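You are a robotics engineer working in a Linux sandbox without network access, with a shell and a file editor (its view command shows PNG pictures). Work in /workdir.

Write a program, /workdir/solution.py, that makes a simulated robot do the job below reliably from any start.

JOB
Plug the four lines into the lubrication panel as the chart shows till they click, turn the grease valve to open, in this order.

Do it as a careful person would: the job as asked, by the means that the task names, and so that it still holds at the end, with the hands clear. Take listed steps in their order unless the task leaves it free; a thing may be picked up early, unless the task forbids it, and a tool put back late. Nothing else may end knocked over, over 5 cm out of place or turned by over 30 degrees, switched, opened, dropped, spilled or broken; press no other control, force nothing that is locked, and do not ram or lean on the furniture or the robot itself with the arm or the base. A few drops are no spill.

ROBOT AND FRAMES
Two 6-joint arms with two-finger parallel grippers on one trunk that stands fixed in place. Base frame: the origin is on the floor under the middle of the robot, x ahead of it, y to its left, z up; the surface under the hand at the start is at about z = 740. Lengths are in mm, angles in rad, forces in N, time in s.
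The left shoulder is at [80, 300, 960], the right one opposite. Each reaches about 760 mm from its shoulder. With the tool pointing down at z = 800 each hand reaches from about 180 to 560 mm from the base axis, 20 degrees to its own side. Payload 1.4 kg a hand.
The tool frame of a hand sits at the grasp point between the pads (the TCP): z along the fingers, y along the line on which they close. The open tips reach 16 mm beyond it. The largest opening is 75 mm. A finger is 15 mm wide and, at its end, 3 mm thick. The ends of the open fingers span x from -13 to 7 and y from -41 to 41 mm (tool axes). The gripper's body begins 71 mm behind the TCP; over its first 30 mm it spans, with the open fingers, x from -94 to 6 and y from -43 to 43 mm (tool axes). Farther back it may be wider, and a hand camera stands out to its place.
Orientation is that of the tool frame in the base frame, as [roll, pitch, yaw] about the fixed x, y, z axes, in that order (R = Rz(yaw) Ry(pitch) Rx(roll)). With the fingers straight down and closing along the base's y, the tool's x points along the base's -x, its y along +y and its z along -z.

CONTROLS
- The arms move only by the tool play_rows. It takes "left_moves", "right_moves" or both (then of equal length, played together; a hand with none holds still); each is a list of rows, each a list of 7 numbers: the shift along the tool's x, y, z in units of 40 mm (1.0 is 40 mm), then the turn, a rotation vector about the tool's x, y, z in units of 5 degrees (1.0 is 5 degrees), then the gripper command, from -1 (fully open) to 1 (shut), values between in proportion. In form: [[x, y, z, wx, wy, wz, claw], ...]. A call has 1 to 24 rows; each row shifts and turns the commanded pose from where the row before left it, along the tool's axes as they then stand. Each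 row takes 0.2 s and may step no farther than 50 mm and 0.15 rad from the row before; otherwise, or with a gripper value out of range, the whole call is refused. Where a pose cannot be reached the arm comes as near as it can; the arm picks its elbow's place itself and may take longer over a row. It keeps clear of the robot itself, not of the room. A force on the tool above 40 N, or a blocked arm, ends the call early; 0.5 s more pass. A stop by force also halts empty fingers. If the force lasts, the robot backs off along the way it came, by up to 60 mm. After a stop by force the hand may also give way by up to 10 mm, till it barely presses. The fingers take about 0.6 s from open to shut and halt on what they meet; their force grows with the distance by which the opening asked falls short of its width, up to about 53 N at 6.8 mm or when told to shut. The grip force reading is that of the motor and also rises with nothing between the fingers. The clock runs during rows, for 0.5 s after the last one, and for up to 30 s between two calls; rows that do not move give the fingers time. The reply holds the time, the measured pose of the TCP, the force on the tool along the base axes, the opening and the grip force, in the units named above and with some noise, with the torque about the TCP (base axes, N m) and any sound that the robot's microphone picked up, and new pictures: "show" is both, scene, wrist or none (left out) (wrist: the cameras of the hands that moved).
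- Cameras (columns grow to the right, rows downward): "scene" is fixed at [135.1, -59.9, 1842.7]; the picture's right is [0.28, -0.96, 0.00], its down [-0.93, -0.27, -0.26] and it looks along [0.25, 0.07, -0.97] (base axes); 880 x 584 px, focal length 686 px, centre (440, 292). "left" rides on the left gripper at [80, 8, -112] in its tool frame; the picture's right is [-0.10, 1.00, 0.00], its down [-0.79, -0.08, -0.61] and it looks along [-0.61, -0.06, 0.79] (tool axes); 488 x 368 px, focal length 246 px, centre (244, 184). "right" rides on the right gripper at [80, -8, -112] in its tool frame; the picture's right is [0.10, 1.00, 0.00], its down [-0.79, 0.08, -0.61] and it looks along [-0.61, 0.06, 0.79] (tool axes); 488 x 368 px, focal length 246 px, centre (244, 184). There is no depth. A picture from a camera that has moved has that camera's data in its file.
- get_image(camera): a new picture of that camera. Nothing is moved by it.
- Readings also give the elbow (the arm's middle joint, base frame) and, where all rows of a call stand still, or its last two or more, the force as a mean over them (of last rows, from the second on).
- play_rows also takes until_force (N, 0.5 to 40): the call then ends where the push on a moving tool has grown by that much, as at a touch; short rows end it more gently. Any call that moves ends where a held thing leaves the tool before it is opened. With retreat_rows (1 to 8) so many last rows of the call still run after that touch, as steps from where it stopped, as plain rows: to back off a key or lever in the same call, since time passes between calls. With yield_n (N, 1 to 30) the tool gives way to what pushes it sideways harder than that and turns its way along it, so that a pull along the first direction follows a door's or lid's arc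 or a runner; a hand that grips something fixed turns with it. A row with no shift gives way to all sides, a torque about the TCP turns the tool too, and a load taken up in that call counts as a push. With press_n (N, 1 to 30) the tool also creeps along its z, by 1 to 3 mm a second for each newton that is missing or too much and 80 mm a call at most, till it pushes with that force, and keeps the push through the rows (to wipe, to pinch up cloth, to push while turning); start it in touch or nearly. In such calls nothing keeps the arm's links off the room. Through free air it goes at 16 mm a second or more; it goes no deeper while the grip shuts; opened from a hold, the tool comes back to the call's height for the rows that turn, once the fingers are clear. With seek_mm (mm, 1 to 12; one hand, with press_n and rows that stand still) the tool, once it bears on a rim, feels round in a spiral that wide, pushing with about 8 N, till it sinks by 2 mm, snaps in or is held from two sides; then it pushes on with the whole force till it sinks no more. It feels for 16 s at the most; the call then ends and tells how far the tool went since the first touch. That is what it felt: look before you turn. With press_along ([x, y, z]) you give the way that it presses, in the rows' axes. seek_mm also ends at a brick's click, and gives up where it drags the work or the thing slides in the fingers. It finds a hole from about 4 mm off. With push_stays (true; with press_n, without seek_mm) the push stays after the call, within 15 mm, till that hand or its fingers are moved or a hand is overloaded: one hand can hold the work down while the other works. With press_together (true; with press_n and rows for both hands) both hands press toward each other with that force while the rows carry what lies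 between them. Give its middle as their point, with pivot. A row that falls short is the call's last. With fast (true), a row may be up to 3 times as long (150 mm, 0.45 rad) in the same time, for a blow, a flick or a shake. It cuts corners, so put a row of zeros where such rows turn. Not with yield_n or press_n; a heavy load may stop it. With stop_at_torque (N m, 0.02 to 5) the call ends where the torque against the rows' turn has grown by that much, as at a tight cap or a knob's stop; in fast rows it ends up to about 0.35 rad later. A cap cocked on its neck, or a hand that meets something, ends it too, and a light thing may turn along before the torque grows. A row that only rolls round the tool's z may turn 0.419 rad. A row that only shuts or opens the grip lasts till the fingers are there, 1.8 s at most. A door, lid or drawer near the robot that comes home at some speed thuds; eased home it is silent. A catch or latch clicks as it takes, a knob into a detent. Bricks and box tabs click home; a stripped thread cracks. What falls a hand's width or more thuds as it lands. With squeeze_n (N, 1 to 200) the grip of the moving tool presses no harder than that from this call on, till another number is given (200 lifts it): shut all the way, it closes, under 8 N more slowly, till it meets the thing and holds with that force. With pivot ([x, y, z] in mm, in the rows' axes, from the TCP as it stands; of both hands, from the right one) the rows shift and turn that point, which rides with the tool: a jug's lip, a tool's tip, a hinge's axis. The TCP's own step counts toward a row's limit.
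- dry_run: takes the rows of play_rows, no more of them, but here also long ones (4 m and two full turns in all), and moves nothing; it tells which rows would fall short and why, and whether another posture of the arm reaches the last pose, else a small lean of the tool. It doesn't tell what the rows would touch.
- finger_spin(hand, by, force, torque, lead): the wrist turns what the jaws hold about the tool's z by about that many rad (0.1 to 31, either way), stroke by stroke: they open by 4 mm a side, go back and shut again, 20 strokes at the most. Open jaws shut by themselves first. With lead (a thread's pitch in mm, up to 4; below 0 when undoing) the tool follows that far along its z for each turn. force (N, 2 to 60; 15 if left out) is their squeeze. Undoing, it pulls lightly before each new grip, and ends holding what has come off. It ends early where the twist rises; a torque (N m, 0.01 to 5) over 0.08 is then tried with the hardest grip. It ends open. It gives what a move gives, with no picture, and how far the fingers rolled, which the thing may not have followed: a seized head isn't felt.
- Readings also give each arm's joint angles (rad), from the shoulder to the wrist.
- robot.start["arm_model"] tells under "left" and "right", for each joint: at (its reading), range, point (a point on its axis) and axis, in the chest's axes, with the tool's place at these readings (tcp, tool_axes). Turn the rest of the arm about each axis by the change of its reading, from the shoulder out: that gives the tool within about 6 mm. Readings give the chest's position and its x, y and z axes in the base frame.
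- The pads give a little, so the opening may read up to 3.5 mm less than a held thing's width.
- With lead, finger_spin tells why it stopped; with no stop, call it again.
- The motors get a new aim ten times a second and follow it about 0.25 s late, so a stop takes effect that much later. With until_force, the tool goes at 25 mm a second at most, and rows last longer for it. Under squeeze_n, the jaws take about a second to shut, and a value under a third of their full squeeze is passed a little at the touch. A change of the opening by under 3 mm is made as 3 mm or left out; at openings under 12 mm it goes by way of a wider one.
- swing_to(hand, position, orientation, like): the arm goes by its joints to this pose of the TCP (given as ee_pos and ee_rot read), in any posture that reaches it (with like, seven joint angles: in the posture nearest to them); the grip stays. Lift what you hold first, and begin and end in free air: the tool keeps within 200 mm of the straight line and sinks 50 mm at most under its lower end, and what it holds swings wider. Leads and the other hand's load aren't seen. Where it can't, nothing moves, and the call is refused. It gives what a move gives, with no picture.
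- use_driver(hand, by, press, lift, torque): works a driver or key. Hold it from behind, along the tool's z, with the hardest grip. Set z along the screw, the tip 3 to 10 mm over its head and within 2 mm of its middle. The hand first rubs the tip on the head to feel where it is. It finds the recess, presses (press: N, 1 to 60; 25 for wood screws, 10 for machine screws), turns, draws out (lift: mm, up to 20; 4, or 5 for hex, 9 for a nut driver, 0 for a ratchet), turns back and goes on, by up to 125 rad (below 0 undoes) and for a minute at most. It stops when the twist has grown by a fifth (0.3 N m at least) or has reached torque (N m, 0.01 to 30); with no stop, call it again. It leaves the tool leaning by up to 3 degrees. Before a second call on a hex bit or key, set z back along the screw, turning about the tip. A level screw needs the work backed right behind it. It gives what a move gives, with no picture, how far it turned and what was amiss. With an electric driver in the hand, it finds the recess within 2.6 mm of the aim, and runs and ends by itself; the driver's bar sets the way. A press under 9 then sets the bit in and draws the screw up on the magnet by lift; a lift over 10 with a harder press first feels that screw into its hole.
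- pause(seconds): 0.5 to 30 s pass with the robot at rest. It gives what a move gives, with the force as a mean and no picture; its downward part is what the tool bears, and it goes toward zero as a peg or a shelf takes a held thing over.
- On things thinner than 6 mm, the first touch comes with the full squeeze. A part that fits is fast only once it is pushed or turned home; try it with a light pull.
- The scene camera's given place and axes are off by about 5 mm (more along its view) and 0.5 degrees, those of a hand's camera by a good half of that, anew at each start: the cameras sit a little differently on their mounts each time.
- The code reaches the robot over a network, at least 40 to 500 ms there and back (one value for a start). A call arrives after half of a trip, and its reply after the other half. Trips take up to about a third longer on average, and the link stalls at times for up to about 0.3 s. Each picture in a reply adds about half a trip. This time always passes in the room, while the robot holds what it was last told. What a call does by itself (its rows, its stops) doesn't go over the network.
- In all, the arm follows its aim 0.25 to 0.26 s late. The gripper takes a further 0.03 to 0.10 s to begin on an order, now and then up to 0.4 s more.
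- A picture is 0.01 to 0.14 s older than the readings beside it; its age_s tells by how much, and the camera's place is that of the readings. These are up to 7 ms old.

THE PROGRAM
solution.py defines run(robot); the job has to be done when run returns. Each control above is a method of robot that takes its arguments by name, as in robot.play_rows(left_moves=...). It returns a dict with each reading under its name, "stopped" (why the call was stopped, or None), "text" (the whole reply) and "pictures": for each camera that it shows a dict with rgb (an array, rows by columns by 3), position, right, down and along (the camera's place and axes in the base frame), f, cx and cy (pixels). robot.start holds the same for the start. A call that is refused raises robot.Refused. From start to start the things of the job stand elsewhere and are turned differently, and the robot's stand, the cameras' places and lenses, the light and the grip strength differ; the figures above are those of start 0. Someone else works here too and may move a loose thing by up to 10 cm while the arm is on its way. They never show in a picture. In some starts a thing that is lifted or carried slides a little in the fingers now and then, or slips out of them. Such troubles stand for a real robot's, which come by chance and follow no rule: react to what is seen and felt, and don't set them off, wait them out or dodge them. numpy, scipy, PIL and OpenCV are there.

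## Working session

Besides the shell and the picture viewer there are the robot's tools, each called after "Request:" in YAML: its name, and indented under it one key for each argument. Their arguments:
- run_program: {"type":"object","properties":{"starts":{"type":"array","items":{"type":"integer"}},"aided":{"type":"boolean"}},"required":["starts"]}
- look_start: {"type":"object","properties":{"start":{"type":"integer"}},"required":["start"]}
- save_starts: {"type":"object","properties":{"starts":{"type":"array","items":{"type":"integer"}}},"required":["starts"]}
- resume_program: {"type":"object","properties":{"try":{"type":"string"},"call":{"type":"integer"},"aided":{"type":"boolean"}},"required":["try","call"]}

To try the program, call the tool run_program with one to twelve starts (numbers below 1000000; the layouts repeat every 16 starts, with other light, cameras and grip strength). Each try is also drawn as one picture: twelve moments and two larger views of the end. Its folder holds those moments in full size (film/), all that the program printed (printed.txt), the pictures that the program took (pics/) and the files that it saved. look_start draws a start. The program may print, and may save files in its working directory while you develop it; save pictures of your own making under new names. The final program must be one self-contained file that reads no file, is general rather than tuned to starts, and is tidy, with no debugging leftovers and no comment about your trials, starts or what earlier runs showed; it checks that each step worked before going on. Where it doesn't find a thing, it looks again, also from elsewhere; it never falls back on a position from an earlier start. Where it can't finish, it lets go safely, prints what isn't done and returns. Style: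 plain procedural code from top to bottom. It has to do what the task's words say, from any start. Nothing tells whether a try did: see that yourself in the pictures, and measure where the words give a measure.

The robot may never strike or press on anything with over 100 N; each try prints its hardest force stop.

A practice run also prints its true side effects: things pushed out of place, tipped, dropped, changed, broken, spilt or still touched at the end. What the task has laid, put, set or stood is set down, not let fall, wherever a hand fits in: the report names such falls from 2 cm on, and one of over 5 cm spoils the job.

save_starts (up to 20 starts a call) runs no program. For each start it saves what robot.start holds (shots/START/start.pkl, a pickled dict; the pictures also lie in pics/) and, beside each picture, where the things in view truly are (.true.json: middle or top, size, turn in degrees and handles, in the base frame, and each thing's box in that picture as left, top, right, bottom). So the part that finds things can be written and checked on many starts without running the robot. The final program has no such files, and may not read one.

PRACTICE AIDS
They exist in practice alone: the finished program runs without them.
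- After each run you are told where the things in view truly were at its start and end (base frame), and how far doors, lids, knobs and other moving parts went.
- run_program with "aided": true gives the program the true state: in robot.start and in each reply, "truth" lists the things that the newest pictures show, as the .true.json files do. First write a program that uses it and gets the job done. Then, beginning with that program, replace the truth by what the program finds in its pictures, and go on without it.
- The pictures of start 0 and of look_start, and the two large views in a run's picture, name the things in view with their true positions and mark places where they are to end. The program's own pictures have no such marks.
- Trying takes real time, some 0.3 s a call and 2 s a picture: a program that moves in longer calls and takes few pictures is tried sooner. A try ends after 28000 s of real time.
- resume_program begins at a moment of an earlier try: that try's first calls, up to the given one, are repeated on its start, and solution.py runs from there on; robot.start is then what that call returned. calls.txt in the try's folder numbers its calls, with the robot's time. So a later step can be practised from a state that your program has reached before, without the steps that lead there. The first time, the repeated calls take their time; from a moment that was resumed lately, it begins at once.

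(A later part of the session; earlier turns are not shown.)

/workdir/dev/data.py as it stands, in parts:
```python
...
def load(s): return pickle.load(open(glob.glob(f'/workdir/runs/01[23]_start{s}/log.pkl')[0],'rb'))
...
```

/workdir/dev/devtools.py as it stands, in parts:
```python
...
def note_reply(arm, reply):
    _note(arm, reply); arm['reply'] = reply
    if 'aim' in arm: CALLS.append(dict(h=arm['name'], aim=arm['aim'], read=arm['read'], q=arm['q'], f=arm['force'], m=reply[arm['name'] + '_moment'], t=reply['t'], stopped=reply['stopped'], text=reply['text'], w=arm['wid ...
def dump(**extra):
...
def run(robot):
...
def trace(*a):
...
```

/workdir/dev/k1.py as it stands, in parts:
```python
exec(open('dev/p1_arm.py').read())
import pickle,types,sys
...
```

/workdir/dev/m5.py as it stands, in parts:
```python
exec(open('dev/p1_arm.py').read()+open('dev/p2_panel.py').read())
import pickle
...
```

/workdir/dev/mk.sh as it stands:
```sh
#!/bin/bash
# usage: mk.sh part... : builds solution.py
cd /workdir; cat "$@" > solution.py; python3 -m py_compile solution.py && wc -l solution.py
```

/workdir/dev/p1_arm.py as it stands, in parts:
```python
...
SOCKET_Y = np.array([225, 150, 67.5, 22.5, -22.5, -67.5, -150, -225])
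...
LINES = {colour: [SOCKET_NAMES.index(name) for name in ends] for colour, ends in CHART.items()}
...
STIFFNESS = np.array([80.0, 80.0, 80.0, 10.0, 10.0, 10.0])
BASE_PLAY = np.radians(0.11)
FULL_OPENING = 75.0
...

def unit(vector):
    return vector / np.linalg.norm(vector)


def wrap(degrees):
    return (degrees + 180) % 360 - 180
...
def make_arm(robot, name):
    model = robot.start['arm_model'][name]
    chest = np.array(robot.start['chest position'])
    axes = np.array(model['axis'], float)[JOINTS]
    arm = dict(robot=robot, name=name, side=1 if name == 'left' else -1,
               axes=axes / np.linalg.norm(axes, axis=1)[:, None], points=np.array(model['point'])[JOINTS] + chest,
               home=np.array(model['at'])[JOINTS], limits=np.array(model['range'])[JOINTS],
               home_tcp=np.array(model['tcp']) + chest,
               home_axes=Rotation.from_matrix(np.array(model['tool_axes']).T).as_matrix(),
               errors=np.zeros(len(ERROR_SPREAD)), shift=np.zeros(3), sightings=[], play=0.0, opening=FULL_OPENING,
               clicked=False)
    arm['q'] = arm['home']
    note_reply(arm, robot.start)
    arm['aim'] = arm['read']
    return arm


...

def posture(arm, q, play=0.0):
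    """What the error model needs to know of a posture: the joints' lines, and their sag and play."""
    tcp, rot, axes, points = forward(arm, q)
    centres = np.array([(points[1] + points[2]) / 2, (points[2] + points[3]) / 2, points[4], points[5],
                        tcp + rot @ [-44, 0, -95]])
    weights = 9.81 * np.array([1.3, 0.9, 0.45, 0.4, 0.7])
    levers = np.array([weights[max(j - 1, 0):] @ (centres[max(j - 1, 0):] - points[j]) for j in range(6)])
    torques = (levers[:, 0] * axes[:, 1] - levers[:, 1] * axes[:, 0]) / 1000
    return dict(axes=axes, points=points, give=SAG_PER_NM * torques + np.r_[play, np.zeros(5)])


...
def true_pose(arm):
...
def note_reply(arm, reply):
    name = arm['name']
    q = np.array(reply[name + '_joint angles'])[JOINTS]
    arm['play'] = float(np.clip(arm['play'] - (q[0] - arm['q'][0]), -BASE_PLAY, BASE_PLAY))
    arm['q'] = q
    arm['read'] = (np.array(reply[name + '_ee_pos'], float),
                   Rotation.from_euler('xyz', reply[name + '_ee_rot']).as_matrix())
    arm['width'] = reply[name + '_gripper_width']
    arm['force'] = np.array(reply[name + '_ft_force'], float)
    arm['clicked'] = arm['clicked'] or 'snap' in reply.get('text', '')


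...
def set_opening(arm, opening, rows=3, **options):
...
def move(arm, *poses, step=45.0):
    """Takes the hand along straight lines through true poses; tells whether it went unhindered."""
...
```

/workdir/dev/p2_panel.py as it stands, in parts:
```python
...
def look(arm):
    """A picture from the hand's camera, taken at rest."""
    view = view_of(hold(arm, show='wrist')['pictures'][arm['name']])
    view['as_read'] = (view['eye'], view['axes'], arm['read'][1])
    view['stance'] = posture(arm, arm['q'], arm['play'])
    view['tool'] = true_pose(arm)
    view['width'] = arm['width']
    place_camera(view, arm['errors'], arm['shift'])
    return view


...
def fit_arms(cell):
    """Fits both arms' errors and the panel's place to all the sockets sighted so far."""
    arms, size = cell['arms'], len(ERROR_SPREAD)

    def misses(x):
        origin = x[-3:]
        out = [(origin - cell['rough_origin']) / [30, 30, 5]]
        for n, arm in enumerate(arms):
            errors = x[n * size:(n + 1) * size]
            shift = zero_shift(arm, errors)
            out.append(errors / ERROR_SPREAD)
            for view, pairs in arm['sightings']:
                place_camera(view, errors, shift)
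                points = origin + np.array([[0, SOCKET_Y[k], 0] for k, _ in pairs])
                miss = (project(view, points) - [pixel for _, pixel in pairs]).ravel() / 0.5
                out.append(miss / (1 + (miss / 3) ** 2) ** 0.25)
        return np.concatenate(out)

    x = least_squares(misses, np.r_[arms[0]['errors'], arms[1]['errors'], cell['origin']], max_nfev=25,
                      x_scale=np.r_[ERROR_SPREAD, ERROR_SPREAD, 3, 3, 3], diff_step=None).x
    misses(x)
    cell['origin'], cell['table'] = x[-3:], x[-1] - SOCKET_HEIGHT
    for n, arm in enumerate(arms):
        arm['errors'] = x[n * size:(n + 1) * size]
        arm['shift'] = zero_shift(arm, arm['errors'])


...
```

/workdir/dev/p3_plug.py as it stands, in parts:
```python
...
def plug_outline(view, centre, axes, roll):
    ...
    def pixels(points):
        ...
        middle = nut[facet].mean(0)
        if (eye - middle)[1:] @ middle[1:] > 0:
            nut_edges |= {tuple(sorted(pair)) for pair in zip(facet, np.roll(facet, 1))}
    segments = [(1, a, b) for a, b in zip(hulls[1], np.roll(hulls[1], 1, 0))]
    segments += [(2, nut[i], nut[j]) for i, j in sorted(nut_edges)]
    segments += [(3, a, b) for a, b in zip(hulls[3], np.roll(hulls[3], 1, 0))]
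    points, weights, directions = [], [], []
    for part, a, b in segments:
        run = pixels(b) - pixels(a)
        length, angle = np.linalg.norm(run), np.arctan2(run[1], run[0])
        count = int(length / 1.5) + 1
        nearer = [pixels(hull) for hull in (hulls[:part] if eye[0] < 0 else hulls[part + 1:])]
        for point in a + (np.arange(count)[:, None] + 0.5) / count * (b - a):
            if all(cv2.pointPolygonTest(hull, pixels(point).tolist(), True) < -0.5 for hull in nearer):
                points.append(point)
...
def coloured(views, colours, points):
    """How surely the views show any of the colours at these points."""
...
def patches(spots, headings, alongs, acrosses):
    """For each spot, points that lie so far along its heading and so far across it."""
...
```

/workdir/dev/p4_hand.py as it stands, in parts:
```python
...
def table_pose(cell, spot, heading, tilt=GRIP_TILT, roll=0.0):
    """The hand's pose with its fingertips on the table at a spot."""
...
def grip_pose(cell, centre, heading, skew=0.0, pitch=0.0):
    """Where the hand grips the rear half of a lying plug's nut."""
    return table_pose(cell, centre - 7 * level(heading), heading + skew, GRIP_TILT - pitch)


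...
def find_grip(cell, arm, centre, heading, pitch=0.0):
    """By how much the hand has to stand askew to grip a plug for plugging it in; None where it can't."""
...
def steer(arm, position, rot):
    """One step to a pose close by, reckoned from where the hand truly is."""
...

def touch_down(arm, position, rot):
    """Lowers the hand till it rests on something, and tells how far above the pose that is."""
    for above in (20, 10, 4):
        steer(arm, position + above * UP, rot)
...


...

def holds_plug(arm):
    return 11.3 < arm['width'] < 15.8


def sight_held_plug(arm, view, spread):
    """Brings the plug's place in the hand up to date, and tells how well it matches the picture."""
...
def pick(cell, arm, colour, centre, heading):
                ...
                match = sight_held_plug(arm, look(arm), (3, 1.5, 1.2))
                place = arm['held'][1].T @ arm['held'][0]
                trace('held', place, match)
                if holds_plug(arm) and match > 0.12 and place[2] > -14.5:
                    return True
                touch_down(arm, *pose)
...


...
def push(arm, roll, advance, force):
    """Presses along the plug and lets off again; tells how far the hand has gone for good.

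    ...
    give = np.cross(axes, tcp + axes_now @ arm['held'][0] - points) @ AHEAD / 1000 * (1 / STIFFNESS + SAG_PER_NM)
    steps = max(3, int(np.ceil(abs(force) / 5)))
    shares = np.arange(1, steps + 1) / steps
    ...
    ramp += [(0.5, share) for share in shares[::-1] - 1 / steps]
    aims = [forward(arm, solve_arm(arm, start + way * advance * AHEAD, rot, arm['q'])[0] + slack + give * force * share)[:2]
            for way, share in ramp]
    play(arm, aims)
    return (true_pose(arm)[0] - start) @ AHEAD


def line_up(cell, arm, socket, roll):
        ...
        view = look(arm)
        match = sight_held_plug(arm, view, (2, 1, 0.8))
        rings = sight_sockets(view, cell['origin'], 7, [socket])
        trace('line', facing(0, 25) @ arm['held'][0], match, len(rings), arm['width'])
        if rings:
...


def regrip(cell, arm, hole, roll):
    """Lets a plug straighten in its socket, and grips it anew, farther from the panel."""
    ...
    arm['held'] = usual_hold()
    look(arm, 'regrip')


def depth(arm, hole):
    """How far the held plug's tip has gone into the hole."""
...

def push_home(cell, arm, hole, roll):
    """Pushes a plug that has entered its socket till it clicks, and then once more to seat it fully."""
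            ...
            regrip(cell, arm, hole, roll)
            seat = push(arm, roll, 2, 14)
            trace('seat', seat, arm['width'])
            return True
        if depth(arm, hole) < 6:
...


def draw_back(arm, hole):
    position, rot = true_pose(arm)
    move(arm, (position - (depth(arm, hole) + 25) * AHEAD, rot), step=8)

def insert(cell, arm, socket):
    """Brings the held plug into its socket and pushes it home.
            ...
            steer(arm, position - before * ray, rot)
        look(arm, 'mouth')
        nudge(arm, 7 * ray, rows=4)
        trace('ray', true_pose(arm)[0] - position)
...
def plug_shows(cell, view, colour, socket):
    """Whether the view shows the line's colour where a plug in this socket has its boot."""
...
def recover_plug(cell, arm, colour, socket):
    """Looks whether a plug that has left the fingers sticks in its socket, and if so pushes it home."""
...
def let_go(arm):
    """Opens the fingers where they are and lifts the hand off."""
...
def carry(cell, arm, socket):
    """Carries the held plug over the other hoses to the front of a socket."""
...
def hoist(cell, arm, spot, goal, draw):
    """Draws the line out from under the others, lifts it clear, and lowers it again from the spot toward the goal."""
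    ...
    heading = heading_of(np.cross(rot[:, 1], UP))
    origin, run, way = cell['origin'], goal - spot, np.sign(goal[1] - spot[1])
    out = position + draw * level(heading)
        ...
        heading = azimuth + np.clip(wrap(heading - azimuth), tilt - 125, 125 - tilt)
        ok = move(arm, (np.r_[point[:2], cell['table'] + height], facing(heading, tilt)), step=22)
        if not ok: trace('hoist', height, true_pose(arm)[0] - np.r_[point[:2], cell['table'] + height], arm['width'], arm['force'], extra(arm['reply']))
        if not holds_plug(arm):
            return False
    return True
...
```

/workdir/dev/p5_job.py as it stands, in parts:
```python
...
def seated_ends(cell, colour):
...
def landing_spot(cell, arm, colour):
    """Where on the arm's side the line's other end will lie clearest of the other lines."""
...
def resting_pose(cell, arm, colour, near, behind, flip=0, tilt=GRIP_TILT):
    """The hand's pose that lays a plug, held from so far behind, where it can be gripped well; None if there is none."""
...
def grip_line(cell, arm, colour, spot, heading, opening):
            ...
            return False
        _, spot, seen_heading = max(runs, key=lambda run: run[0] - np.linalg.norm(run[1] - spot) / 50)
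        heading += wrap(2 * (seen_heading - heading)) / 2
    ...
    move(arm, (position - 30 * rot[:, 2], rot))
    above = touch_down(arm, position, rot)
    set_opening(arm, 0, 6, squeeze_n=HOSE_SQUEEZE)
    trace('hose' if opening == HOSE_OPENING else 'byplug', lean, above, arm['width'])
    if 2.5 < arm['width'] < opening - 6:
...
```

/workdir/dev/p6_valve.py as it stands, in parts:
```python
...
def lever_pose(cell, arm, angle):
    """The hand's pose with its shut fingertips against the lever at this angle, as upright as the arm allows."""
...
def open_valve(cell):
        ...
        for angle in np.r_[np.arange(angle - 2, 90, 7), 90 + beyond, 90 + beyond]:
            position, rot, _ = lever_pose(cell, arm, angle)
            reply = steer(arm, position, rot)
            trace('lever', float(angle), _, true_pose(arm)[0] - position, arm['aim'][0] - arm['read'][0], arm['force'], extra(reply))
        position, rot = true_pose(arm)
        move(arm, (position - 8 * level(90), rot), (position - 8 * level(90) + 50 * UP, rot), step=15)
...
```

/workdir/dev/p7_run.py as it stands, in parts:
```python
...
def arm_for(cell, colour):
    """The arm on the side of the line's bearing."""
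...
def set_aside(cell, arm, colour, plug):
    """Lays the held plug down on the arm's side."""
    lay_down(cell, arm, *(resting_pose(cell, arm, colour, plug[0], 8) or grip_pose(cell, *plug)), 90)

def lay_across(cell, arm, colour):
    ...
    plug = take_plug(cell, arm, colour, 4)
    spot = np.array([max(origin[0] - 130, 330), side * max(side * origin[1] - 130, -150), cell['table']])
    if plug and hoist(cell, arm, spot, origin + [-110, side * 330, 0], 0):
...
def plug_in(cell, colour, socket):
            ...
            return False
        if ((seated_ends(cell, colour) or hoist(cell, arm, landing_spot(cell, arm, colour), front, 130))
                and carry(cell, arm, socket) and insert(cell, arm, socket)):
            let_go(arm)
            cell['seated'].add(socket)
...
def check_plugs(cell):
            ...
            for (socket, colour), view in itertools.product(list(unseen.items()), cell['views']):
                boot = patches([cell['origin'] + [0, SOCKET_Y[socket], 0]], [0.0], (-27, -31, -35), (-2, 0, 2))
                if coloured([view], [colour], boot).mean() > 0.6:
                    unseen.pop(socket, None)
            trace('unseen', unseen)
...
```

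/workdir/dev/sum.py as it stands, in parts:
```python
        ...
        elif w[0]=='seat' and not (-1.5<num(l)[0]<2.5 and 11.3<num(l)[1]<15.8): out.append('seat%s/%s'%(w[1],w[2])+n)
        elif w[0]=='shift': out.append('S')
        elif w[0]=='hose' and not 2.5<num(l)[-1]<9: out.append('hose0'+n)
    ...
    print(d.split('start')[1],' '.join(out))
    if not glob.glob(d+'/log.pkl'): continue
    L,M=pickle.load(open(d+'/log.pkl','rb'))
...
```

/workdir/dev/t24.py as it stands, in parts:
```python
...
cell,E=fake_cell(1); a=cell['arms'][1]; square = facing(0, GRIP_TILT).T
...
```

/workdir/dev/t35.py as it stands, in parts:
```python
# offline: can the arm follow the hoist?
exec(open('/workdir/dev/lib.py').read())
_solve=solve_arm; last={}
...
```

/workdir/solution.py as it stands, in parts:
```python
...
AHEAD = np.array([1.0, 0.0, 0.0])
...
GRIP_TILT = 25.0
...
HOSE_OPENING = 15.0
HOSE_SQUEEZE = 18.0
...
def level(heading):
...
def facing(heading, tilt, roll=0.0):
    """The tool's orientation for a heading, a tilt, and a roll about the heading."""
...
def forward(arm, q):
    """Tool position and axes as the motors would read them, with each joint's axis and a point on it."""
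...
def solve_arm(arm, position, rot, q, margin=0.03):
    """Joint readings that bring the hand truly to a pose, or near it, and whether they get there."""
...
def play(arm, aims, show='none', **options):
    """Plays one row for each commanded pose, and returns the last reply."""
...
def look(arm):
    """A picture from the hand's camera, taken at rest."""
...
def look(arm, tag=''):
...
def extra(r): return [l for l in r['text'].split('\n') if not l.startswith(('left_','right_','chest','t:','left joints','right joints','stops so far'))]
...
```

```bash
cd /workdir; python3 - <<'E'
def sub(f,a,b):
    s=open(f).read(); assert s.count(a)==1,(f,a,s.count(a)); open(f,'w').write(s.replace(a,b))
f='dev/p7_run.py'
sub(f,"side * origin[1] - 130, -150)","side * origin[1] - 130, -120)")
sub(f,"""        if ((seated_ends(cell, colour) or hoist(cell, arm, landing_spot(cell, arm, colour), front, 130))
                and carry(cell, arm, socket) and insert(cell, arm, socket)):
""","""        lifted = seated_ends(cell, colour) or hoist(cell, arm, landing_spot(cell, arm, colour), front, 130)
        if lifted and carry(cell, arm, socket) and (
                insert(cell, arm, socket) or not holds_plug(arm) and recover_plug(cell, arm, colour, socket)):
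""")
sub(f,"""                boot = patches([cell['origin'] + [0, SOCKET_Y[socket], 0]], [0.0], (-27, -31, -35), (-2, 0, 2))
                if coloured([view], [colour], boot).mean() > 0.6:
""","""                if plug_shows(cell, view, colour, socket):
""")
sub(f,"resting_pose(cell, arm, colour, plug[0], 8)","resting_pose(cell, arm, colour, plug[0], 7)")
sub('dev/sum.py',"        elif w[0]=='shift':","        elif w[0]=='recover': out.append('RECOVER'+n)\n        elif w[0]=='shift':")
E
cat > dev/x1.py <<'E'
# experiment: let go of the plug half-way in, on chosen sockets
_push_home=push_home; DONE=set()
def push_home(cell,arm,hole,roll):
    k=int(np.argmin(np.abs(SOCKET_Y-(hole-cell['origin'])[1])))
    if k in (5,3,7,0) and k not in DONE:
        DONE.add(k); move(arm,true_pose(arm)); set_opening(arm,30); p,r=true_pose(arm); move(arm,(p+[0,0,20],r)); set_opening(arm,0,5); trace('letgo',float(depth(arm,hole)))
        return False
    return _push_home(cell,arm,hole,roll)
E
dev/mk.sh dev/p[1-7]_*.py dev/devtools.py dev/x1.py
cat > dev/t36.py <<'E'
exec(open('/workdir/dev/lib.py').read())
# plug_shows on last views and on early views (false positives)
for d in sorted(glob.glob('/workdir/runs/023_start*')):
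    L,M=pickle.load(open(d+'/log.pkl','rb')); cell=dict(origin=M['origin'])
    S=[v for v in L if v['tag']=='survey']
    def sc(V,al): return [round(float(max(coloured([v],[c],patches([M['origin']+[0,SOCKET_Y[k],0]],[0.],al,(-2,0,2))).mean() for v in V)),2) for c in LINES for k in LINES[c]]
    print(d[-3:],sc(S[-6:],(-27,-31,-35)),sc(S[-6:],(-31,-35,-39)),sc(S[:3],(-31,-35,-39)))
E
python3 dev/t36.py
```

```text
1445 solution.py
102 [1.0, 1.0, 1.0, 1.0, 1.0, 1.0, 1.0, 1.0] [1.0, 1.0, 1.0, 1.0, 1.0, 1.0, 0.97, 1.0] [0.0, 0.0, 0.0, 0.0, 0.0, 0.33, 0.0, 0.0]
105 [1.0, 1.0, 1.0, 1.0, 1.0, 1.0, 1.0, 1.0] [1.0, 1.0, 1.0, 1.0, 1.0, 1.0, 1.0, 1.0] [0.0, 0.01, 0.0, 0.0, 0.0, 0.22, 0.0, 0.0]
109 [1.0, 1.0, 1.0, 1.0, 1.0, 1.0, 1.0, 1.0] [1.0, 1.0, 1.0, 1.0, 1.0, 1.0, 1.0, 1.0] [0.0, 0.0, 0.0, 0.0, 0.0, 0.39, 0.0, 0.0]
110 [1.0, 1.0, 1.0, 1.0, 1.0, 1.0, 0.97, 0.98] [1.0, 1.0, 1.0, 0.96, 1.0, 1.0, 0.91, 0.96] [0.0, 0.0, 0.0, 0.0, 0.0, 0.01, 0.0, 0.0]
118 [1.0, 1.0, 1.0, 0.99, 1.0, 1.0, 0.96, 0.91] [1.0, 1.0, 1.0, 0.98, 1.0, 1.0, 0.96, 0.89] [0.0, 0.0, 0.0, 0.0, 0.0, 0.22, 0.0, 0.0]
rt6 [1.0, 1.0, 1.0, 1.0, 1.0, 1.0, 1.0, 1.0] [1.0, 1.0, 1.0, 1.0, 1.0, 1.0, 0.99, 1.0] [0.0, 0.0, 0.0, 0.0, 0.0, 0.45, 0.0, 0.0]
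```

Request:
run_program:
  starts: [118,109,2,103]
  aided: true

```text
start 118: the program ran to its end; ended at 1099 s after 716 calls; force stops 0; side effects: none; picture: runs/024_start118/film.png
truly, at the start (base frame, mm): red grease line middle [440.0, 32.0, 744.0]; red line plug middle [434.0, 286.0, 747.0], turned 95.0 degrees; red line plug middle [442.0, -222.0, 747.0], turned 83.0 degrees; yellow grease line middle [412.0, -113.0, 770.0]; yellow line plug middle [540.0, 51.0, 808.0], turned 106.0 degrees; yellow line plug middle [425.0, -349.0, 747.0], turned 12.0 degrees; blue grease line middle [360.0, -40.0, 744.0]; blue line plug middle [348.0, 213.0, 747.0], turned 91.0 degrees; blue line plug middle [372.0, -294.0, 747.0], turned 92.0 degrees; green grease line middle [288.0, -14.0, 744.0]; green line plug middle [287.0, 240.0, 747.0], turned 92.0 degrees; green line plug middle [290.0, -268.0, 747.0], turned 91.0 degrees; grease valve middle [540.0, -83.0, 826.0], turned to 0.0 degrees (shut 0.0, open 90.0); grease line chart middle [718.0, -62.0, 873.0], turned -89.0 degrees
truly, at the end (base frame, mm): red grease line middle [329.0, 66.0, 766.0]; red line plug middle [460.0, 27.0, 790.0], turned -77.0 degrees; red line plug middle [460.0, 110.0, 790.0], turned 103.0 degrees; yellow grease line middle [338.0, 63.0, 772.0]; yellow line plug middle [460.0, -62.0, 790.0], turned 89.0 degrees; yellow line plug middle [460.0, 185.0, 790.0], turned 90.0 degrees; blue grease line middle [338.0, -143.0, 771.0]; blue line plug middle [460.0, -265.0, 790.0], turned 38.0 degrees; blue line plug middle [460.0, -18.0, 790.0], turned 133.0 degrees; green grease line middle [329.0, -144.0, 766.0]; green line plug middle [460.0, -190.0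, 790.0], turned -72.0 degrees; green line plug middle [460.0, -107.0, 790.0], turned 112.0 degrees; grease valve middle [583.0, -40.0, 826.0], turned to 90.0 degrees (shut 0.0, open 90.0); safety goggles middle [500.0, -730.0, 672.0], turned -60.0 degrees
truly, parts that move: grease valve turns from 0 (shut) to 90 (open) degrees: 0 at the start, 0 to 90 on the way, 90 at the end
All four lines are plugged in and the valve is open.

start 109: the program ran to its end; ended at 878 s after 644 calls; force stops 0; side effects: none; picture: runs/024_start109/film.png
truly, at the start (base frame, mm): red grease line middle [486.0, -37.0, 744.0]; red line plug middle [502.0, 216.0, 747.0], turned 88.0 degrees; red line plug middle [470.0, -291.0, 747.0], turned 78.0 degrees; yellow grease line middle [379.0, -127.0, 745.0]; yellow line plug middle [380.0, 127.0, 747.0], turned 116.0 degrees; yellow line plug middle [376.0, -380.0, 747.0], turned 92.0 degrees; blue grease line middle [406.0, 15.0, 744.0]; blue line plug middle [387.0, 268.0, 747.0], turned 94.0 degrees; blue line plug middle [425.0, -238.0, 747.0], turned 90.0 degrees; green grease line middle [377.0, -140.0, 744.0]; green line plug middle [328.0, 107.0, 747.0], turned 56.0 degrees; green line plug middle [431.0, -385.0, 747.0], turned 55.0 degrees; grease valve middle [590.0, -83.0, 826.0], turned to 0.0 degrees (shut 0.0, open 90.0); grease line chart middle [813.0, -226.0, 873.0], turned -77.0 degrees
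truly, at the end (base frame, mm): red grease line middle [380.0, 67.0, 766.0]; red line plug middle [510.0, 27.0, 790.0], turned 80.0 degrees; red line plug middle [510.0, 110.0, 790.0], turned 96.0 degrees; yellow grease line middle [388.0, 64.0, 772.0]; yellow line plug middle [510.0, -63.0, 790.0], turned -86.0 degrees; yellow line plug middle [510.0, 185.0, 790.0], turned 85.0 degrees; blue grease line middle [388.0, -142.0, 771.0]; blue line plug middle [510.0, -265.0, 790.0], turned -66.0 degrees; blue line plug middle [510.0, -18.0, 790.0], turned 137.0 degrees; green grease line middle [379.0, -145.0, 765.0]; green line plug middle [510.0, -190.0, 790.0], turned -48.0 degrees; green line plug middle [510.0, -107.0, 790.0], turned -107.0 degrees; grease valve middle [633.0, -40.0, 826.0], turned to 90.0 degrees (shut 0.0, open 90.0); safety goggles middle [550.0, -730.0, 672.0], turned -60.0 degrees
truly, parts that move: grease valve turns from 0 (shut) to 90 (open) degrees: 0 at the start, 0 to 90 on the way, 90 at the end
All four lines are plugged in and the valve is open.

start 2: the program ran to its end; ended at 916 s after 694 calls; force stops 1, the hardest at 40 N; side effects: none; picture: runs/024_start2/film.png
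truly, at the start (base frame, mm): red grease line middle [406.0, -74.0, 744.0]; red line plug middle [406.0, 180.0, 747.0], turned 91.0 degrees; red line plug middle [404.0, -328.0, 747.0], turned 81.0 degrees; yellow grease line middle [394.0, 42.0, 744.0]; yellow line plug middle [402.0, 296.0, 747.0], turned 95.0 degrees; yellow line plug middle [386.0, -212.0, 747.0], turned 87.0 degrees; blue grease line middle [331.0, 26.0, 744.0]; blue line plug middle [345.0, 280.0, 747.0], turned 86.0 degrees; blue line plug middle [317.0, -227.0, 747.0], turned 86.0 degrees; green grease line middle [227.0, -15.0, 744.0]; green line plug middle [239.0, 238.0, 747.0], turned 89.0 degrees; green line plug middle [216.0, -269.0, 747.0], turned 88.0 degrees; grease valve middle [490.0, 17.0, 826.0], turned to 0.0 degrees (shut 0.0, open 90.0); safety goggles middle [450.0, -630.0, 672.0], turned -60.0 degrees; grease line chart middle [750.0, 94.0, 873.0], turned -82.0 degrees
truly, at the end (base frame, mm): red grease line middle [279.0, 165.0, 766.0]; red line plug middle [410.0, 127.0, 790.0], turned 31.0 degrees; red line plug middle [410.0, 210.0, 790.0], turned 90.0 degrees; yellow grease line middle [288.0, 164.0, 772.0]; yellow line plug middle [410.0, 38.0, 790.0], turned 85.0 degrees; yellow line plug middle [410.0, 285.0, 790.0], turned 99.0 degrees; blue grease line middle [288.0, -44.0, 771.0]; blue line plug middle [410.0, -165.0, 790.0], turned 87.0 degrees; blue line plug middle [410.0, 82.0, 790.0], turned 102.0 degrees; green grease line middle [279.0, -44.0, 766.0]; green line plug middle [410.0, -90.0, 790.0], turned 88.0 degrees; green line plug middle [410.0, -7.0, 790.0], turned -105.0 degrees; grease valve middle [533.0, 60.0, 826.0], turned to 90.0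 degrees (shut 0.0, open 90.0); safety goggles middle [450.0, -630.0, 672.0], turned -60.0 degrees
truly, parts that move: grease valve turns from 0 (shut) to 90 (open) degrees: 0 at the start, 0 to 90 on the way, 90 at the end
All four lines are plugged in and the valve is open.

start 103: the program ran to its end; ended at 1087 s after 650 calls; force stops 1, the hardest at 40 N; side effects: none; picture: runs/024_start103/film.png
truly, at the start (base frame, mm): red grease line middle [454.0, -115.0, 744.0]; red line plug middle [459.0, 137.0, 747.0], turned 51.0 degrees; red line plug middle [485.0, -363.0, 747.0], turned 118.0 degrees; yellow grease line middle [413.0, 51.0, 745.0]; yellow line plug middle [479.0, 294.0, 747.0], turned -97.0 degrees; yellow line plug middle [376.0, -198.0, 747.0], turned 126.0 degrees; blue grease line middle [471.0, 123.0, 744.0]; blue line plug middle [442.0, 375.0, 747.0], turned 85.0 degrees; blue line plug middle [509.0, -128.0, 747.0], turned 97.0 degrees; green grease line middle [413.0, 29.0, 747.0]; green line plug middle [385.0, 278.0, 747.0], turned 76.0 degrees; green line plug middle [498.0, -208.0, 747.0], turned -85.0 degrees; grease valve middle [590.0, -33.0, 826.0], turned to 0.0 degrees (shut 0.0, open 90.0)
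truly, at the end (base frame, mm): red grease line middle [380.0, 114.0, 767.0]; red line plug middle [510.0, 77.0, 790.0], turned -89.0 degrees; red line plug middle [510.0, 160.0, 790.0], turned -91.0 degrees; yellow grease line middle [388.0, 113.0, 773.0]; yellow line plug middle [510.0, -12.0, 790.0], turned 87.0 degrees; yellow line plug middle [510.0, 235.0, 790.0], turned 115.0 degrees; blue grease line middle [389.0, -92.0, 772.0]; blue line plug middle [510.0, 33.0, 790.0], turned -112.0 degrees; green grease line middle [380.0, -92.0, 766.0]; green line plug middle [510.0, -140.0, 790.0], turned 90.0 degrees; green line plug middle [510.0, -57.0, 790.0], turned 90.0 degrees; grease valve middle [633.0, 10.0, 826.0], turned to 90.0 degrees (shut 0.0, open 90.0); safety goggles middle [550.0, -680.0, 672.0], turned -60.0 degrees
truly, parts that move: grease valve turns from 0 (shut) to 90 (open) degrees: 0 at the start, 0 to 90 on the way, 90 at the end
All four lines are plugged in and the valve is open.
```

```bash
cd /workdir; python3 dev/sum.py 024 2>&1 | cut -c1-600; python3 dev/t27.py 024; grep -h '^letgo' runs/024*/trace.txt | tr '\n' ' '; python3 dev/t34.py 024 | tail -12
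```

```text
103 P77#14 | cy#14 | r2#17 crowd#21 S byplug13#24 G e10 ! | r1#32 G e11 ! | cb#40 S | g5#50 G0.00#54 G e11 RECOVER#60 ! | g6#62 G e9 ! | b3#70 G e8 RECOVER#78 ! | b7#80 G e1 e9 RECOVER#90 ! | y4#92 S G e9 ! | y0#104 G e10 RECOVER#112 ! v0 v89
    stops: [(91, 'regri', 'force')]
109 P77#14 | cy#14 S | r2#21 S G e9 ! | r1#33 pitch8#37 G e9 ! | cb#41 S | g5#48 G e-0 e9 RECOVER#58 ! | g6#60 G e1 e9 ! | b3#70 G e9 RECOVER#78 ! | b7#80 G e10 RECOVER#88 ! | y4#90 G e9 ! | y0#98 G e10 RECOVER#106 ! v-5 v89
    stops: []
118 P77#14 | cy#14 S runs0#21 ACROSS#25 G hoist380#30 S | r2#37 G DROP170#42 G e9 ! | r1#50 pitch12#54 G e10 ! | cb#58 | g5#61 G e9 RECOVER#69 ! | g6#71 G e10 ! | b3#79 G e-1 e8 RECOVER#89 ! | b7#91 G e9 RECOVER#99 ! | y4#101 G e9 ! | y0#109 G e1 e6 RECOVER#119 p9 p5 G e10 ! v-4 v89
    stops: [(42, 'pick', 'left')]
2 P77#14 | cy#14 S | r2#21 S G e11 ! | r1#33 S G e12 ! | cb#45 | g5#48 S G e9 RECOVER#60 p9 ! | g6#62 S G e10 ! | b3#74 G e10 RECOVER#82 p8 ! | b7#84 G e9 RECOVER#92 ! | y4#94 S G e11 ! | y0#106 G e12 RECOVER#114 ! v-2 v93
    stops: [(61, 'regri', 'force')]
103 0:-7,0 | 1:0 | 2:0 | 3:-6,0 | 4:0 | 5:-7,0 | 6:0 | 7:-6,0
109 0:-7,0 | 1:0 | 2:0 | 3:-5,0 | 4:0 | 5:-6,0 | 6:0 | 7:-6,0
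118 0:0 | 1:0 | 2:0 | 3:-6,0 | 4:0 | 5:-6,0 | 6:0 | 7:-6,0
2 0:-6,0 | 1:0 | 2:0 | 3:-6,0 | 4:0 | 5:-7,0 | 6:0 | 7:-7,0
letgo 9.10 #59 letgo 10.63 #77 letgo 10.58 #89 letgo 14.37 #111 letgo 9.57 #57 letgo 11.15 #77 letgo 9.79 #87 letgo 6.07 #105 letgo 6.94 #68 letgo 9.31 #88 letgo 11.67 #98 letgo 4.32 #118 letgo 9.42 #59 letgo 12.86 #81 letgo 11.17 #91 letgo 14.71 #113 z [-12.56 -12.55 -12.44 -11.24  -9.74  -8.31  -8.3 ]
match [0.29 0.3  0.33 0.38 0.46 0.47 0.47]
hx [ 7.47  8.05  9.62 13.   15.66 17.63 18.35]
hmatch [0.16 0.2  0.25 0.37 0.52 0.56 0.56]
024/103#57 ok 1 skew 0 pitch 0.0 held [14.58  0.99 -8.98  0.46] line [15.72  0.71 -8.3   0.41  1.   12.9 ]
024/109#38 ok 1 skew 0 pitch 8.05 held [ 9.57 -0.54 -8.69  0.41] line [10.07 -0.78 -9.42  0.46  1.   14.7 ]
024/118#55 ok 1 skew 12 pitch 12.07 held [ 7.47  0.72 -8.29  0.36] line [ 7.98  0.76 -8.31  0.4   1.   14.5 ]
024/118#114 FAIL 2 skew 0 pitch 0.0 held [ 10.56   1.16 -12.22   0.35] line [ 10.31   1.12 -12.25   0.32   1.    14.5 ]
024/2#42 ok 1 skew 24 pitch 0.0 held [18.35  0.44 -9.47  0.16] line [18.13  1.13 -9.87  0.31  1.   13.8 ]
024/2#71 ok 1 skew -12 pitch 0.0 held [ 15.07  -1.12 -10.28   0.36] line [ 15.52  -0.79 -10.08   0.38   1.    14.3 ]
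024/2#79 ok 1 skew 12 pitch 0.0 held [ 13.06  -0.96 -10.89   0.55] line [ 13.59  -0.82 -10.94   0.38   1.    14.3 ]
024/2#89 ok 1 skew -24 pitch 0.0 held [ 17.02  -1.06 -10.86   0.42] line [ 17.45  -0.46 -10.46   0.34   1.    14.3 ]
```

```bash
cd /workdir; python3 - <<'E'
def sub(f,a,b):
    s=open(f).read(); assert s.count(a)==1,(f,a,s.count(a)); open(f,'w').write(s.replace(a,b))
f='dev/p4_hand.py'
sub(f,"    return table_pose(cell, centre - 7 * level(heading), heading + skew, GRIP_TILT - pitch)",
"    behind = 7 + 0.35 * pitch - abs(skew) / 15\n    return table_pose(cell, centre - behind * level(heading), heading + skew, GRIP_TILT - pitch)")
sub(f,"        look(arm, 'mouth')\n","")
sub(f,"    look(arm, 'regrip')\n","")
sub(f,"""    aims = [forward(arm, solve_arm(arm, start + way * advance * AHEAD, rot, arm['q'])[0] + slack + give * force * share)[:2]
            for way, share in ramp]
    play(arm, aims)
    return (true_pose(arm)[0] - start) @ AHEAD
""","""    aims = []
    for way, share in ramp:
        q, _ = solve_arm(arm, start + way * advance * AHEAD, rot, arm['q'])
        aims.append(forward(arm, q + slack + give * force * share)[:2])
    play(arm, aims)
""")
sub(f,'''    """Presses along the plug and lets off again; tells how far the hand has gone for good.''','''    """Presses along the plug, going forward by so much, and lets off again.''')
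sub(f,"int(np.ceil(abs(force) / 5))","int(np.ceil(force / 5))")
sub(f,"""            seat = push(arm, roll, 2, 14)
            trace('seat', seat, arm['width'])
""","""            push(arm, roll, 2, 14)
""")
sub(f,"""        ok = move(arm, (np.r_[point[:2], cell['table'] + height], facing(heading, tilt)), step=22)
        if not ok: trace('hoist', height, true_pose(arm)[0] - np.r_[point[:2], cell['table'] + height], arm['width'], arm['force'], extra(arm['reply']))
        if not holds_plug(arm):
""","""        move(arm, (np.r_[point[:2], cell['table'] + height], facing(heading, tilt)), step=22)
        if not holds_plug(arm):
            trace('hoist', height, 'left the tool')
""")
sub(f,"def draw_back(arm, hole):\n","def draw_back(arm, hole):\n    \"\"\"Takes the held plug straight back from its socket.\"\"\"\n")
sub(f,"""                place = arm['held'][1].T @ arm['held'][0]
                trace('held', place, match)
                if holds_plug(arm) and match > 0.12 and place[2] > -14.5:
""","""                place = arm['held'][1].T @ arm['held'][0]
                trace('held', place, match)
                if holds_plug(arm) and match > 0.12 and place[2] > -14.5:
""")
f='dev/p5_job.py'
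sub(f,"""    above = touch_down(arm, position, rot)
    set_opening(arm, 0, 6, squeeze_n=HOSE_SQUEEZE)
    trace('hose' if opening == HOSE_OPENING else 'byplug', lean, above, arm['width'])""","""    touch_down(arm, position, rot)
    set_opening(arm, 0, 6, squeeze_n=HOSE_SQUEEZE)
    trace('hose' if opening == HOSE_OPENING else 'byplug', lean, arm['width'])""")
f='dev/p6_valve.py'
sub(f,"""            position, rot, _ = lever_pose(cell, arm, angle)
            reply = steer(arm, position, rot)
            trace('lever', float(angle), _, true_pose(arm)[0] - position, arm['aim'][0] - arm['read'][0], arm['force'], extra(reply))
""","""            steer(arm, *lever_pose(cell, arm, angle)[:2])
""")
E
cat > dev/final.py <<'E'
import glob,re,py_compile
out=[]
for f in sorted(glob.glob('/workdir/dev/p[1-7]_*.py')):
    text=''.join(l for l in open(f) if not l.strip().startswith('trace('))
    out.append(text.strip('\n'))
text='\n\n\n'.join(out)+'\n'
assert 'trace' not in text and 'truth' not in text
open('/workdir/solution.py','w').write(text); py_compile.compile('/workdir/solution.py',doraise=True)
print(len(text.split('\n')),'lines')
for n,l in enumerate(text.split('\n'),1):
    if len(l)>120: print(n,len(l),l)
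E
python3 dev/final.py; python3 -m pyflakes solution.py 2>&1 | head
```

```text
1371 lines
1059 121         if on_table and all(np.linalg.norm(centre - other) > 45 for other, _ in plugs) and (not plugs or sureness > 1.6):
1079 121     """The hand's pose that lays a plug, held from so far behind, where it can be gripped well; None if there is none."""
1170 128     choices = [(cost + flip / 4 + 100 * sum(np.linalg.norm(spot - other) < 20 for other in tried), spot, heading, opening, flip)
1335 126                 if arm_for(cell, later) is arm_for(cell, colour) and not seated_ends(cell, colour) + seated_ends(cell, later):
python3.13: No module named pyflakes
```

```bash
cd /workdir; python3 - <<'E'
def sub(f,a,b):
    s=open(f).read(); assert s.count(a)==1,(f,a,s.count(a)); open(f,'w').write(s.replace(a,b))
f='dev/p5_job.py'
sub(f,"""        if on_table and all(np.linalg.norm(centre - other) > 45 for other, _ in plugs) and (not plugs or sureness > 1.6):
""","""        apart = all(np.linalg.norm(centre - other) > 45 for other, _ in plugs)
        if on_table and apart and (not plugs or sureness > 1.6):
""")
sub(f,'''"""The hand's pose that lays a plug, held from so far behind, where it can be gripped well; None if there is none."""''','''"""The hand's pose that lays a plug, held from so far behind, where it can be gripped well; or None."""''')
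sub(f,"""    choices = [(cost + flip / 4 + 100 * sum(np.linalg.norm(spot - other) < 20 for other in tried), spot, heading, opening, flip)
               for cost, spot, heading, opening in holds for flip in (0, 180)]
""","""    choices = [(cost + flip / 4 + 100 * sum(np.linalg.norm(spot - other) < 20 for other in tried),
                spot, heading, opening, flip) for cost, spot, heading, opening in holds for flip in (0, 180)]
""")
f='dev/p7_run.py'
sub(f,"""                if arm_for(cell, later) is arm_for(cell, colour) and not seated_ends(cell, colour) + seated_ends(cell, later):
""","""                untouched = not seated_ends(cell, colour) and not seated_ends(cell, later)
                if untouched and arm_for(cell, later) is arm_for(cell, colour):
""")
sub('dev/p2_panel.py',", diff_step=None)",")")
E
python3 dev/final.py; cat > dev/lint.py <<'E'
import ast,re,builtins
src=open('/workdir/solution.py').read(); T=ast.parse(src)
top={n.name for n in T.body if isinstance(n,ast.FunctionDef)}|{t.id for n in T.body if isinstance(n,ast.Assign) for t in n.targets}
used={n.id for n in ast.walk(T) if isinstance(n,ast.Name) and isinstance(n.ctx,ast.Load)}
print('unused top',top-used)
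for f in T.body:
    if not isinstance(f,ast.FunctionDef): continue
    st={n.id for n in ast.walk(f) if isinstance(n,ast.Name) and isinstance(n.ctx,ast.Store)}|{a.arg for n in ast.walk(f) if isinstance(n,ast.arguments) for a in n.args+[x for x in(n.vararg,n.kwarg) if x]}|{n.name for n in ast.walk(f) if isinstance(n,(ast.FunctionDef,ast.ExceptHandler)) and n is not f}
    ld={n.id for n in ast.walk(f) if isinstance(n,ast.Name) and isinstance(n.ctx,ast.Load)}
    if st-ld-{'_'}: print(f.name,'unused',st-ld-{'_'})
    und=ld-st-top-set(dir(builtins))-{'np','cv2','itertools','least_squares','Rotation'}
    if und: print(f.name,'UNDEFINED',und)
    if st&top: print(f.name,'shadows',st&top)
print(sorted(set(re.findall(r"arm\['(\w+)'\]",src))))
E
python3 dev/lint.py
```

```text
1373 lines
unused top {'unit'}
posture shadows {'play'}
move UNDEFINED {'step'}
nudge shadows {'shares'}
plug_outline shadows {'run'}
push shadows {'shares'}
line_up unused {'match'}
regrip unused {'cell'}
hoist shadows {'run'}
grip_line shadows {'run'}
['aim', 'axes', 'clicked', 'errors', 'force', 'held', 'home', 'home_axes', 'home_tcp', 'limits', 'name', 'opening', 'play', 'points', 'q', 'read', 'robot', 'shift', 'side', 'sightings', 'width']
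```

```bash
cd /workdir; python3 - <<'E'
import re
def sub(f,a,b,n=1):
    s=open(f).read(); assert s.count(a)==n,(f,a,s.count(a)); open(f,'w').write(s.replace(a,b))
f='dev/p1_arm.py'
sub(f,"def unit(vector):\n    return vector / np.linalg.norm(vector)\n\n\n","")
sub(f,"def posture(arm, q, play=0.0):","def posture(arm, q, backlash=0.0):")
sub(f,"np.r_[play, np.zeros(5)]","np.r_[backlash, np.zeros(5)]")
sub(f,"their sag and play","their sag and backlash")
sub(f,"sightings=[], play=0.0, opening=FULL_OPENING,\n               clicked=False)","sightings=[], backlash=0.0,\n               opening=FULL_OPENING, clicked=False)")
sub(f,"    arm['play'] = float(np.clip(arm['play'] - (q[0] - arm['q'][0]), -BASE_PLAY, BASE_PLAY))","    arm['backlash'] = float(np.clip(arm['backlash'] - (q[0] - arm['q'][0]), -BASE_BACKLASH, BASE_BACKLASH))")
sub(f,"BASE_PLAY =","BASE_BACKLASH =")
sub(f,"arm['play']","arm['backlash']",2)
sub(f,"    arm['force'] = np.array(reply[name + '_ft_force'], float)\n","")
f='dev/p2_panel.py'
sub(f,"arm['play']","arm['backlash']")
s=open(f).read(); open(f,'w').write(re.sub(r'\bshares\(','colour_shares(',s))
f='dev/p3_plug.py'
sub(f,"""        run = pixels(b) - pixels(a)
        length, angle = np.linalg.norm(run), np.arctan2(run[1], run[0])""","""        span = pixels(b) - pixels(a)
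        length, angle = np.linalg.norm(span), np.arctan2(span[1], span[0])""")
f='dev/p4_hand.py'
sub(f,"origin, run, way =","origin, span, way =")
sub(f," * run, "," * span, ",4)
sub(f,"regrip(cell, arm,","regrip(arm,",4)
sub(f,"push_home(cell, arm,","push_home(arm,",3)
sub(f,"        match = sight_held_plug(arm, view, (2, 1, 0.8))","        sight_held_plug(arm, view, (2, 1, 0.8))")
sub(f,"arm['held'][0], match, len(rings)","arm['held'][0], 0.0, len(rings)")
f='dev/p5_job.py'
sub(f,"key=lambda run: run[0] - np.linalg.norm(run[1] - spot) / 50)","key=lambda found: found[0] - np.linalg.norm(found[1] - spot) / 50)")
sub('dev/devtools.py',"f=arm['force']","f=reply[arm['name']+'_ft_force']")
E
python3 dev/final.py; python3 dev/lint.py; sed -n '/^# -* the job/,$p' solution.py
```

```text
1368 lines
unused top {'run'}
move UNDEFINED {'step'}
['aim', 'axes', 'backlash', 'clicked', 'errors', 'held', 'home', 'home_axes', 'home_tcp', 'limits', 'name', 'opening', 'points', 'q', 'read', 'robot', 'shift', 'side', 'sightings', 'width']
# ---------------------------------------------------------------- the job

def arm_for(cell, colour):
    """The arm on the side of the line's bearing."""
    return cell['arms'][0 if SOCKET_Y[LINES[colour][1]] > 0 else 1]


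def set_aside(cell, arm, colour, plug):
    """Lays the held plug down on the arm's side."""
    lay_down(cell, arm, *(resting_pose(cell, arm, colour, plug[0], 7) or grip_pose(cell, *plug)), 90)


def lay_across(cell, arm, colour):
    """Lifts a line by its far end and lays it along the table, for when its near end can't be got at."""
    origin, side = cell['origin'], arm['side']
    plug = take_plug(cell, arm, colour, 4)
    spot = np.array([max(origin[0] - 130, 330), side * max(side * origin[1] - 130, -120), cell['table']])
    if plug and hoist(cell, arm, spot, origin + [-110, side * 330, 0], 0):
        set_aside(cell, arm, colour, plug)


def bring_out(cell, arm, colour, plug, missed):
    """Moves a line whose plug doesn't show or can't be gripped, after two misses with the other arm's help."""
    if missed == 2 and arm is arm_for(cell, colour) and not seated_ends(cell, colour):
        lay_across(cell, next(other for other in cell['arms'] if other is not arm), colour)
        return False
    return bool(plug or missed) and shift_line(cell, arm, colour, plug)


def clear_the_way(cell, colour):
    """Draws a line's plug out beyond the loop that is about to be laid on its side."""
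    arm, missed = arm_for(cell, colour), 0
    for _ in range(6):
        survey(cell, arm, missed)
        plug = loose_plug(cell, arm, colour)
        if plug and find_grip(cell, arm, *plug) is not None and arm['side'] * (plug[0][1] - cell['origin'][1]) > 235:
            return
        missed += not bring_out(cell, arm, colour, plug, missed)


def take_plug(cell, arm, colour, attempts):
    """Picks up a loose plug of the line, and tells how it lay; None if that fails."""
    missed, awkward = 0, []
    for _ in range(attempts):
        survey(cell, arm, missed)
        plug = loose_plug(cell, arm, colour)
        if plug is None or find_grip(cell, arm, *plug) is None or any(np.linalg.norm(plug[0] - spot) < 15
                                                                       for spot in awkward):
            missed += not bring_out(cell, arm, colour, plug, missed)
            awkward = []
        elif pick(cell, arm, colour, *plug):
            return plug
        else:
            awkward.append(plug[0])
    return None


def plug_in(cell, colour, socket):
    """Finds a loose plug of the line and pushes it home in the socket."""
    arm, front = arm_for(cell, colour), cell['origin'] + [-90, SOCKET_Y[socket], 0]
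    for _ in range(6):
        plug = take_plug(cell, arm, colour, 8)
        if plug is None:
            return False
        lifted = seated_ends(cell, colour) or hoist(cell, arm, landing_spot(cell, arm, colour), front, 130)
        if lifted and carry(cell, arm, socket) and (
                insert(cell, arm, socket) or not holds_plug(arm) and recover_plug(cell, arm, colour, socket)):
            let_go(arm)
            cell['seated'].add(socket)
            return True
        if holds_plug(arm):
            set_aside(cell, arm, colour, plug)
    return False


def check_plugs(cell):
    """Looks at the plugged sockets, and strikes off those in which the line's plug doesn't show."""
    for arm in cell['arms']:
        unseen = {socket: colour for colour in LINES for socket in seated_ends(cell, colour)
                  if arm_for(cell, colour) is arm}
        for attempt in range(3):
            if unseen:
                survey(cell, arm, attempt)
            for (socket, colour), view in itertools.product(list(unseen.items()), cell['views']):
                if plug_shows(cell, view, colour, socket):
                    unseen.pop(socket, None)
        cell['seated'] -= set(unseen)
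        park(cell, arm)


def plug_lines(cell):
    """Plugs the short loops first and the long ones round them, and goes over what is missing once more."""
    order = sorted(LINES, key=lambda colour: abs(SOCKET_Y[LINES[colour][1]]))
    for _ in range(2):
        for n, colour in enumerate(order):
            for later in order[n + 1:]:
                untouched = not seated_ends(cell, colour) and not seated_ends(cell, later)
                if untouched and arm_for(cell, later) is arm_for(cell, colour):
                    clear_the_way(cell, later)
            for socket in LINES[colour]:
                if socket not in cell['seated'] and not plug_in(cell, colour, socket):
                    break
        check_plugs(cell)
        if len(cell['seated']) == len(SOCKET_Y):
            return True
    return False


def withdraw(cell, arm):
    """Sets down whatever the hand still holds, and takes it out of the way."""
    arm['aim'] = arm['read']
    if arm['opening'] == 0 and arm['width'] > 2.5:
        lay_down(cell, arm, *table_pose(cell, cell['origin'] + [-90, arm['side'] * 320, 0], arm['side'] * 45), 90)
    park(cell, arm)


def run(robot):
    cell = dict(arms=[make_arm(robot, 'left'), make_arm(robot, 'right')], seated=set(),
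                tried={colour: [] for colour in LINES})
    valve_open = False
    try:
        if not find_panel(cell, robot):
            print('The lubrication panel was not found.')
        elif plug_lines(cell):
            valve_open = open_valve(cell)
    except robot.Refused as refusal:
        print('A move was refused:', refusal)
    for arm in cell['arms']:
        withdraw(cell, arm)
    for colour, sockets in LINES.items():
        for socket in set(sockets) - cell['seated']:
            print(f'Not done: the {colour} line is not plugged into {SOCKET_NAMES[socket]}.')
    print('All four lines are plugged in and the valve is open.' if valve_open else 'Not done: the valve is not open.')
```

```bash
cd /workdir; python3 - <<'E'
def sub(f,a,b,n=1):
    s=open(f).read(); assert s.count(a)==n,(f,a,s.count(a)); open(f,'w').write(s.replace(a,b))
sub('dev/p4_hand.py',"def holds_plug(arm):","def holds_something(arm):\n    return arm['opening'] == 0 and arm['width'] > 2.5\n\n\ndef holds_plug(arm):")
f='dev/p7_run.py'
sub(f,"""    spot = np.array([max(origin[0] - 130, 330), side * max(side * origin[1] - 130, -120), cell['table']])
    if plug and hoist(cell, arm, spot, origin + [-110, side * 330, 0], 0):
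        set_aside(cell, arm, colour, plug)
""","""    if plug is None:
        return
    spot = np.array([max(origin[0] - 130, 330), side * max(side * origin[1] - 130, -120), cell['table']])
    hoist(cell, arm, spot, origin + [-110, side * 330, 0], 0)
    if holds_something(arm):
        set_aside(cell, arm, colour, plug)
""")
sub(f,"""        if plug is None or find_grip(cell, arm, *plug) is None or any(np.linalg.norm(plug[0] - spot) < 15
                                                                       for spot in awkward):
""","""        if (plug is None or find_grip(cell, arm, *plug) is None
                or any(np.linalg.norm(plug[0] - spot) < 15 for spot in awkward)):
""")
sub(f,"""        if lifted and carry(cell, arm, socket) and (
                insert(cell, arm, socket) or not holds_plug(arm) and recover_plug(cell, arm, colour, socket)):
            let_go(arm)
            cell['seated'].add(socket)
            return True
        if holds_plug(arm):
""","""        if lifted and carry(cell, arm, socket):
            if insert(cell, arm, socket) or (not holds_something(arm) and recover_plug(cell, arm, colour, socket)):
                let_go(arm)
                cell['seated'].add(socket)
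                return True
        if holds_something(arm):
""")
sub(f,"    if arm['opening'] == 0 and arm['width'] > 2.5:","    if holds_something(arm):")
E
python3 dev/final.py; python3 dev/lint.py | head -3; cp solution.py dev/final_a.py
```

```text
1375 lines
unused top {'run'}
move UNDEFINED {'step'}
['aim', 'axes', 'backlash', 'clicked', 'errors', 'held', 'home', 'home_axes', 'home_tcp', 'limits', 'name', 'opening', 'points', 'q', 'read', 'robot', 'shift', 'side', 'sightings', 'width']
```

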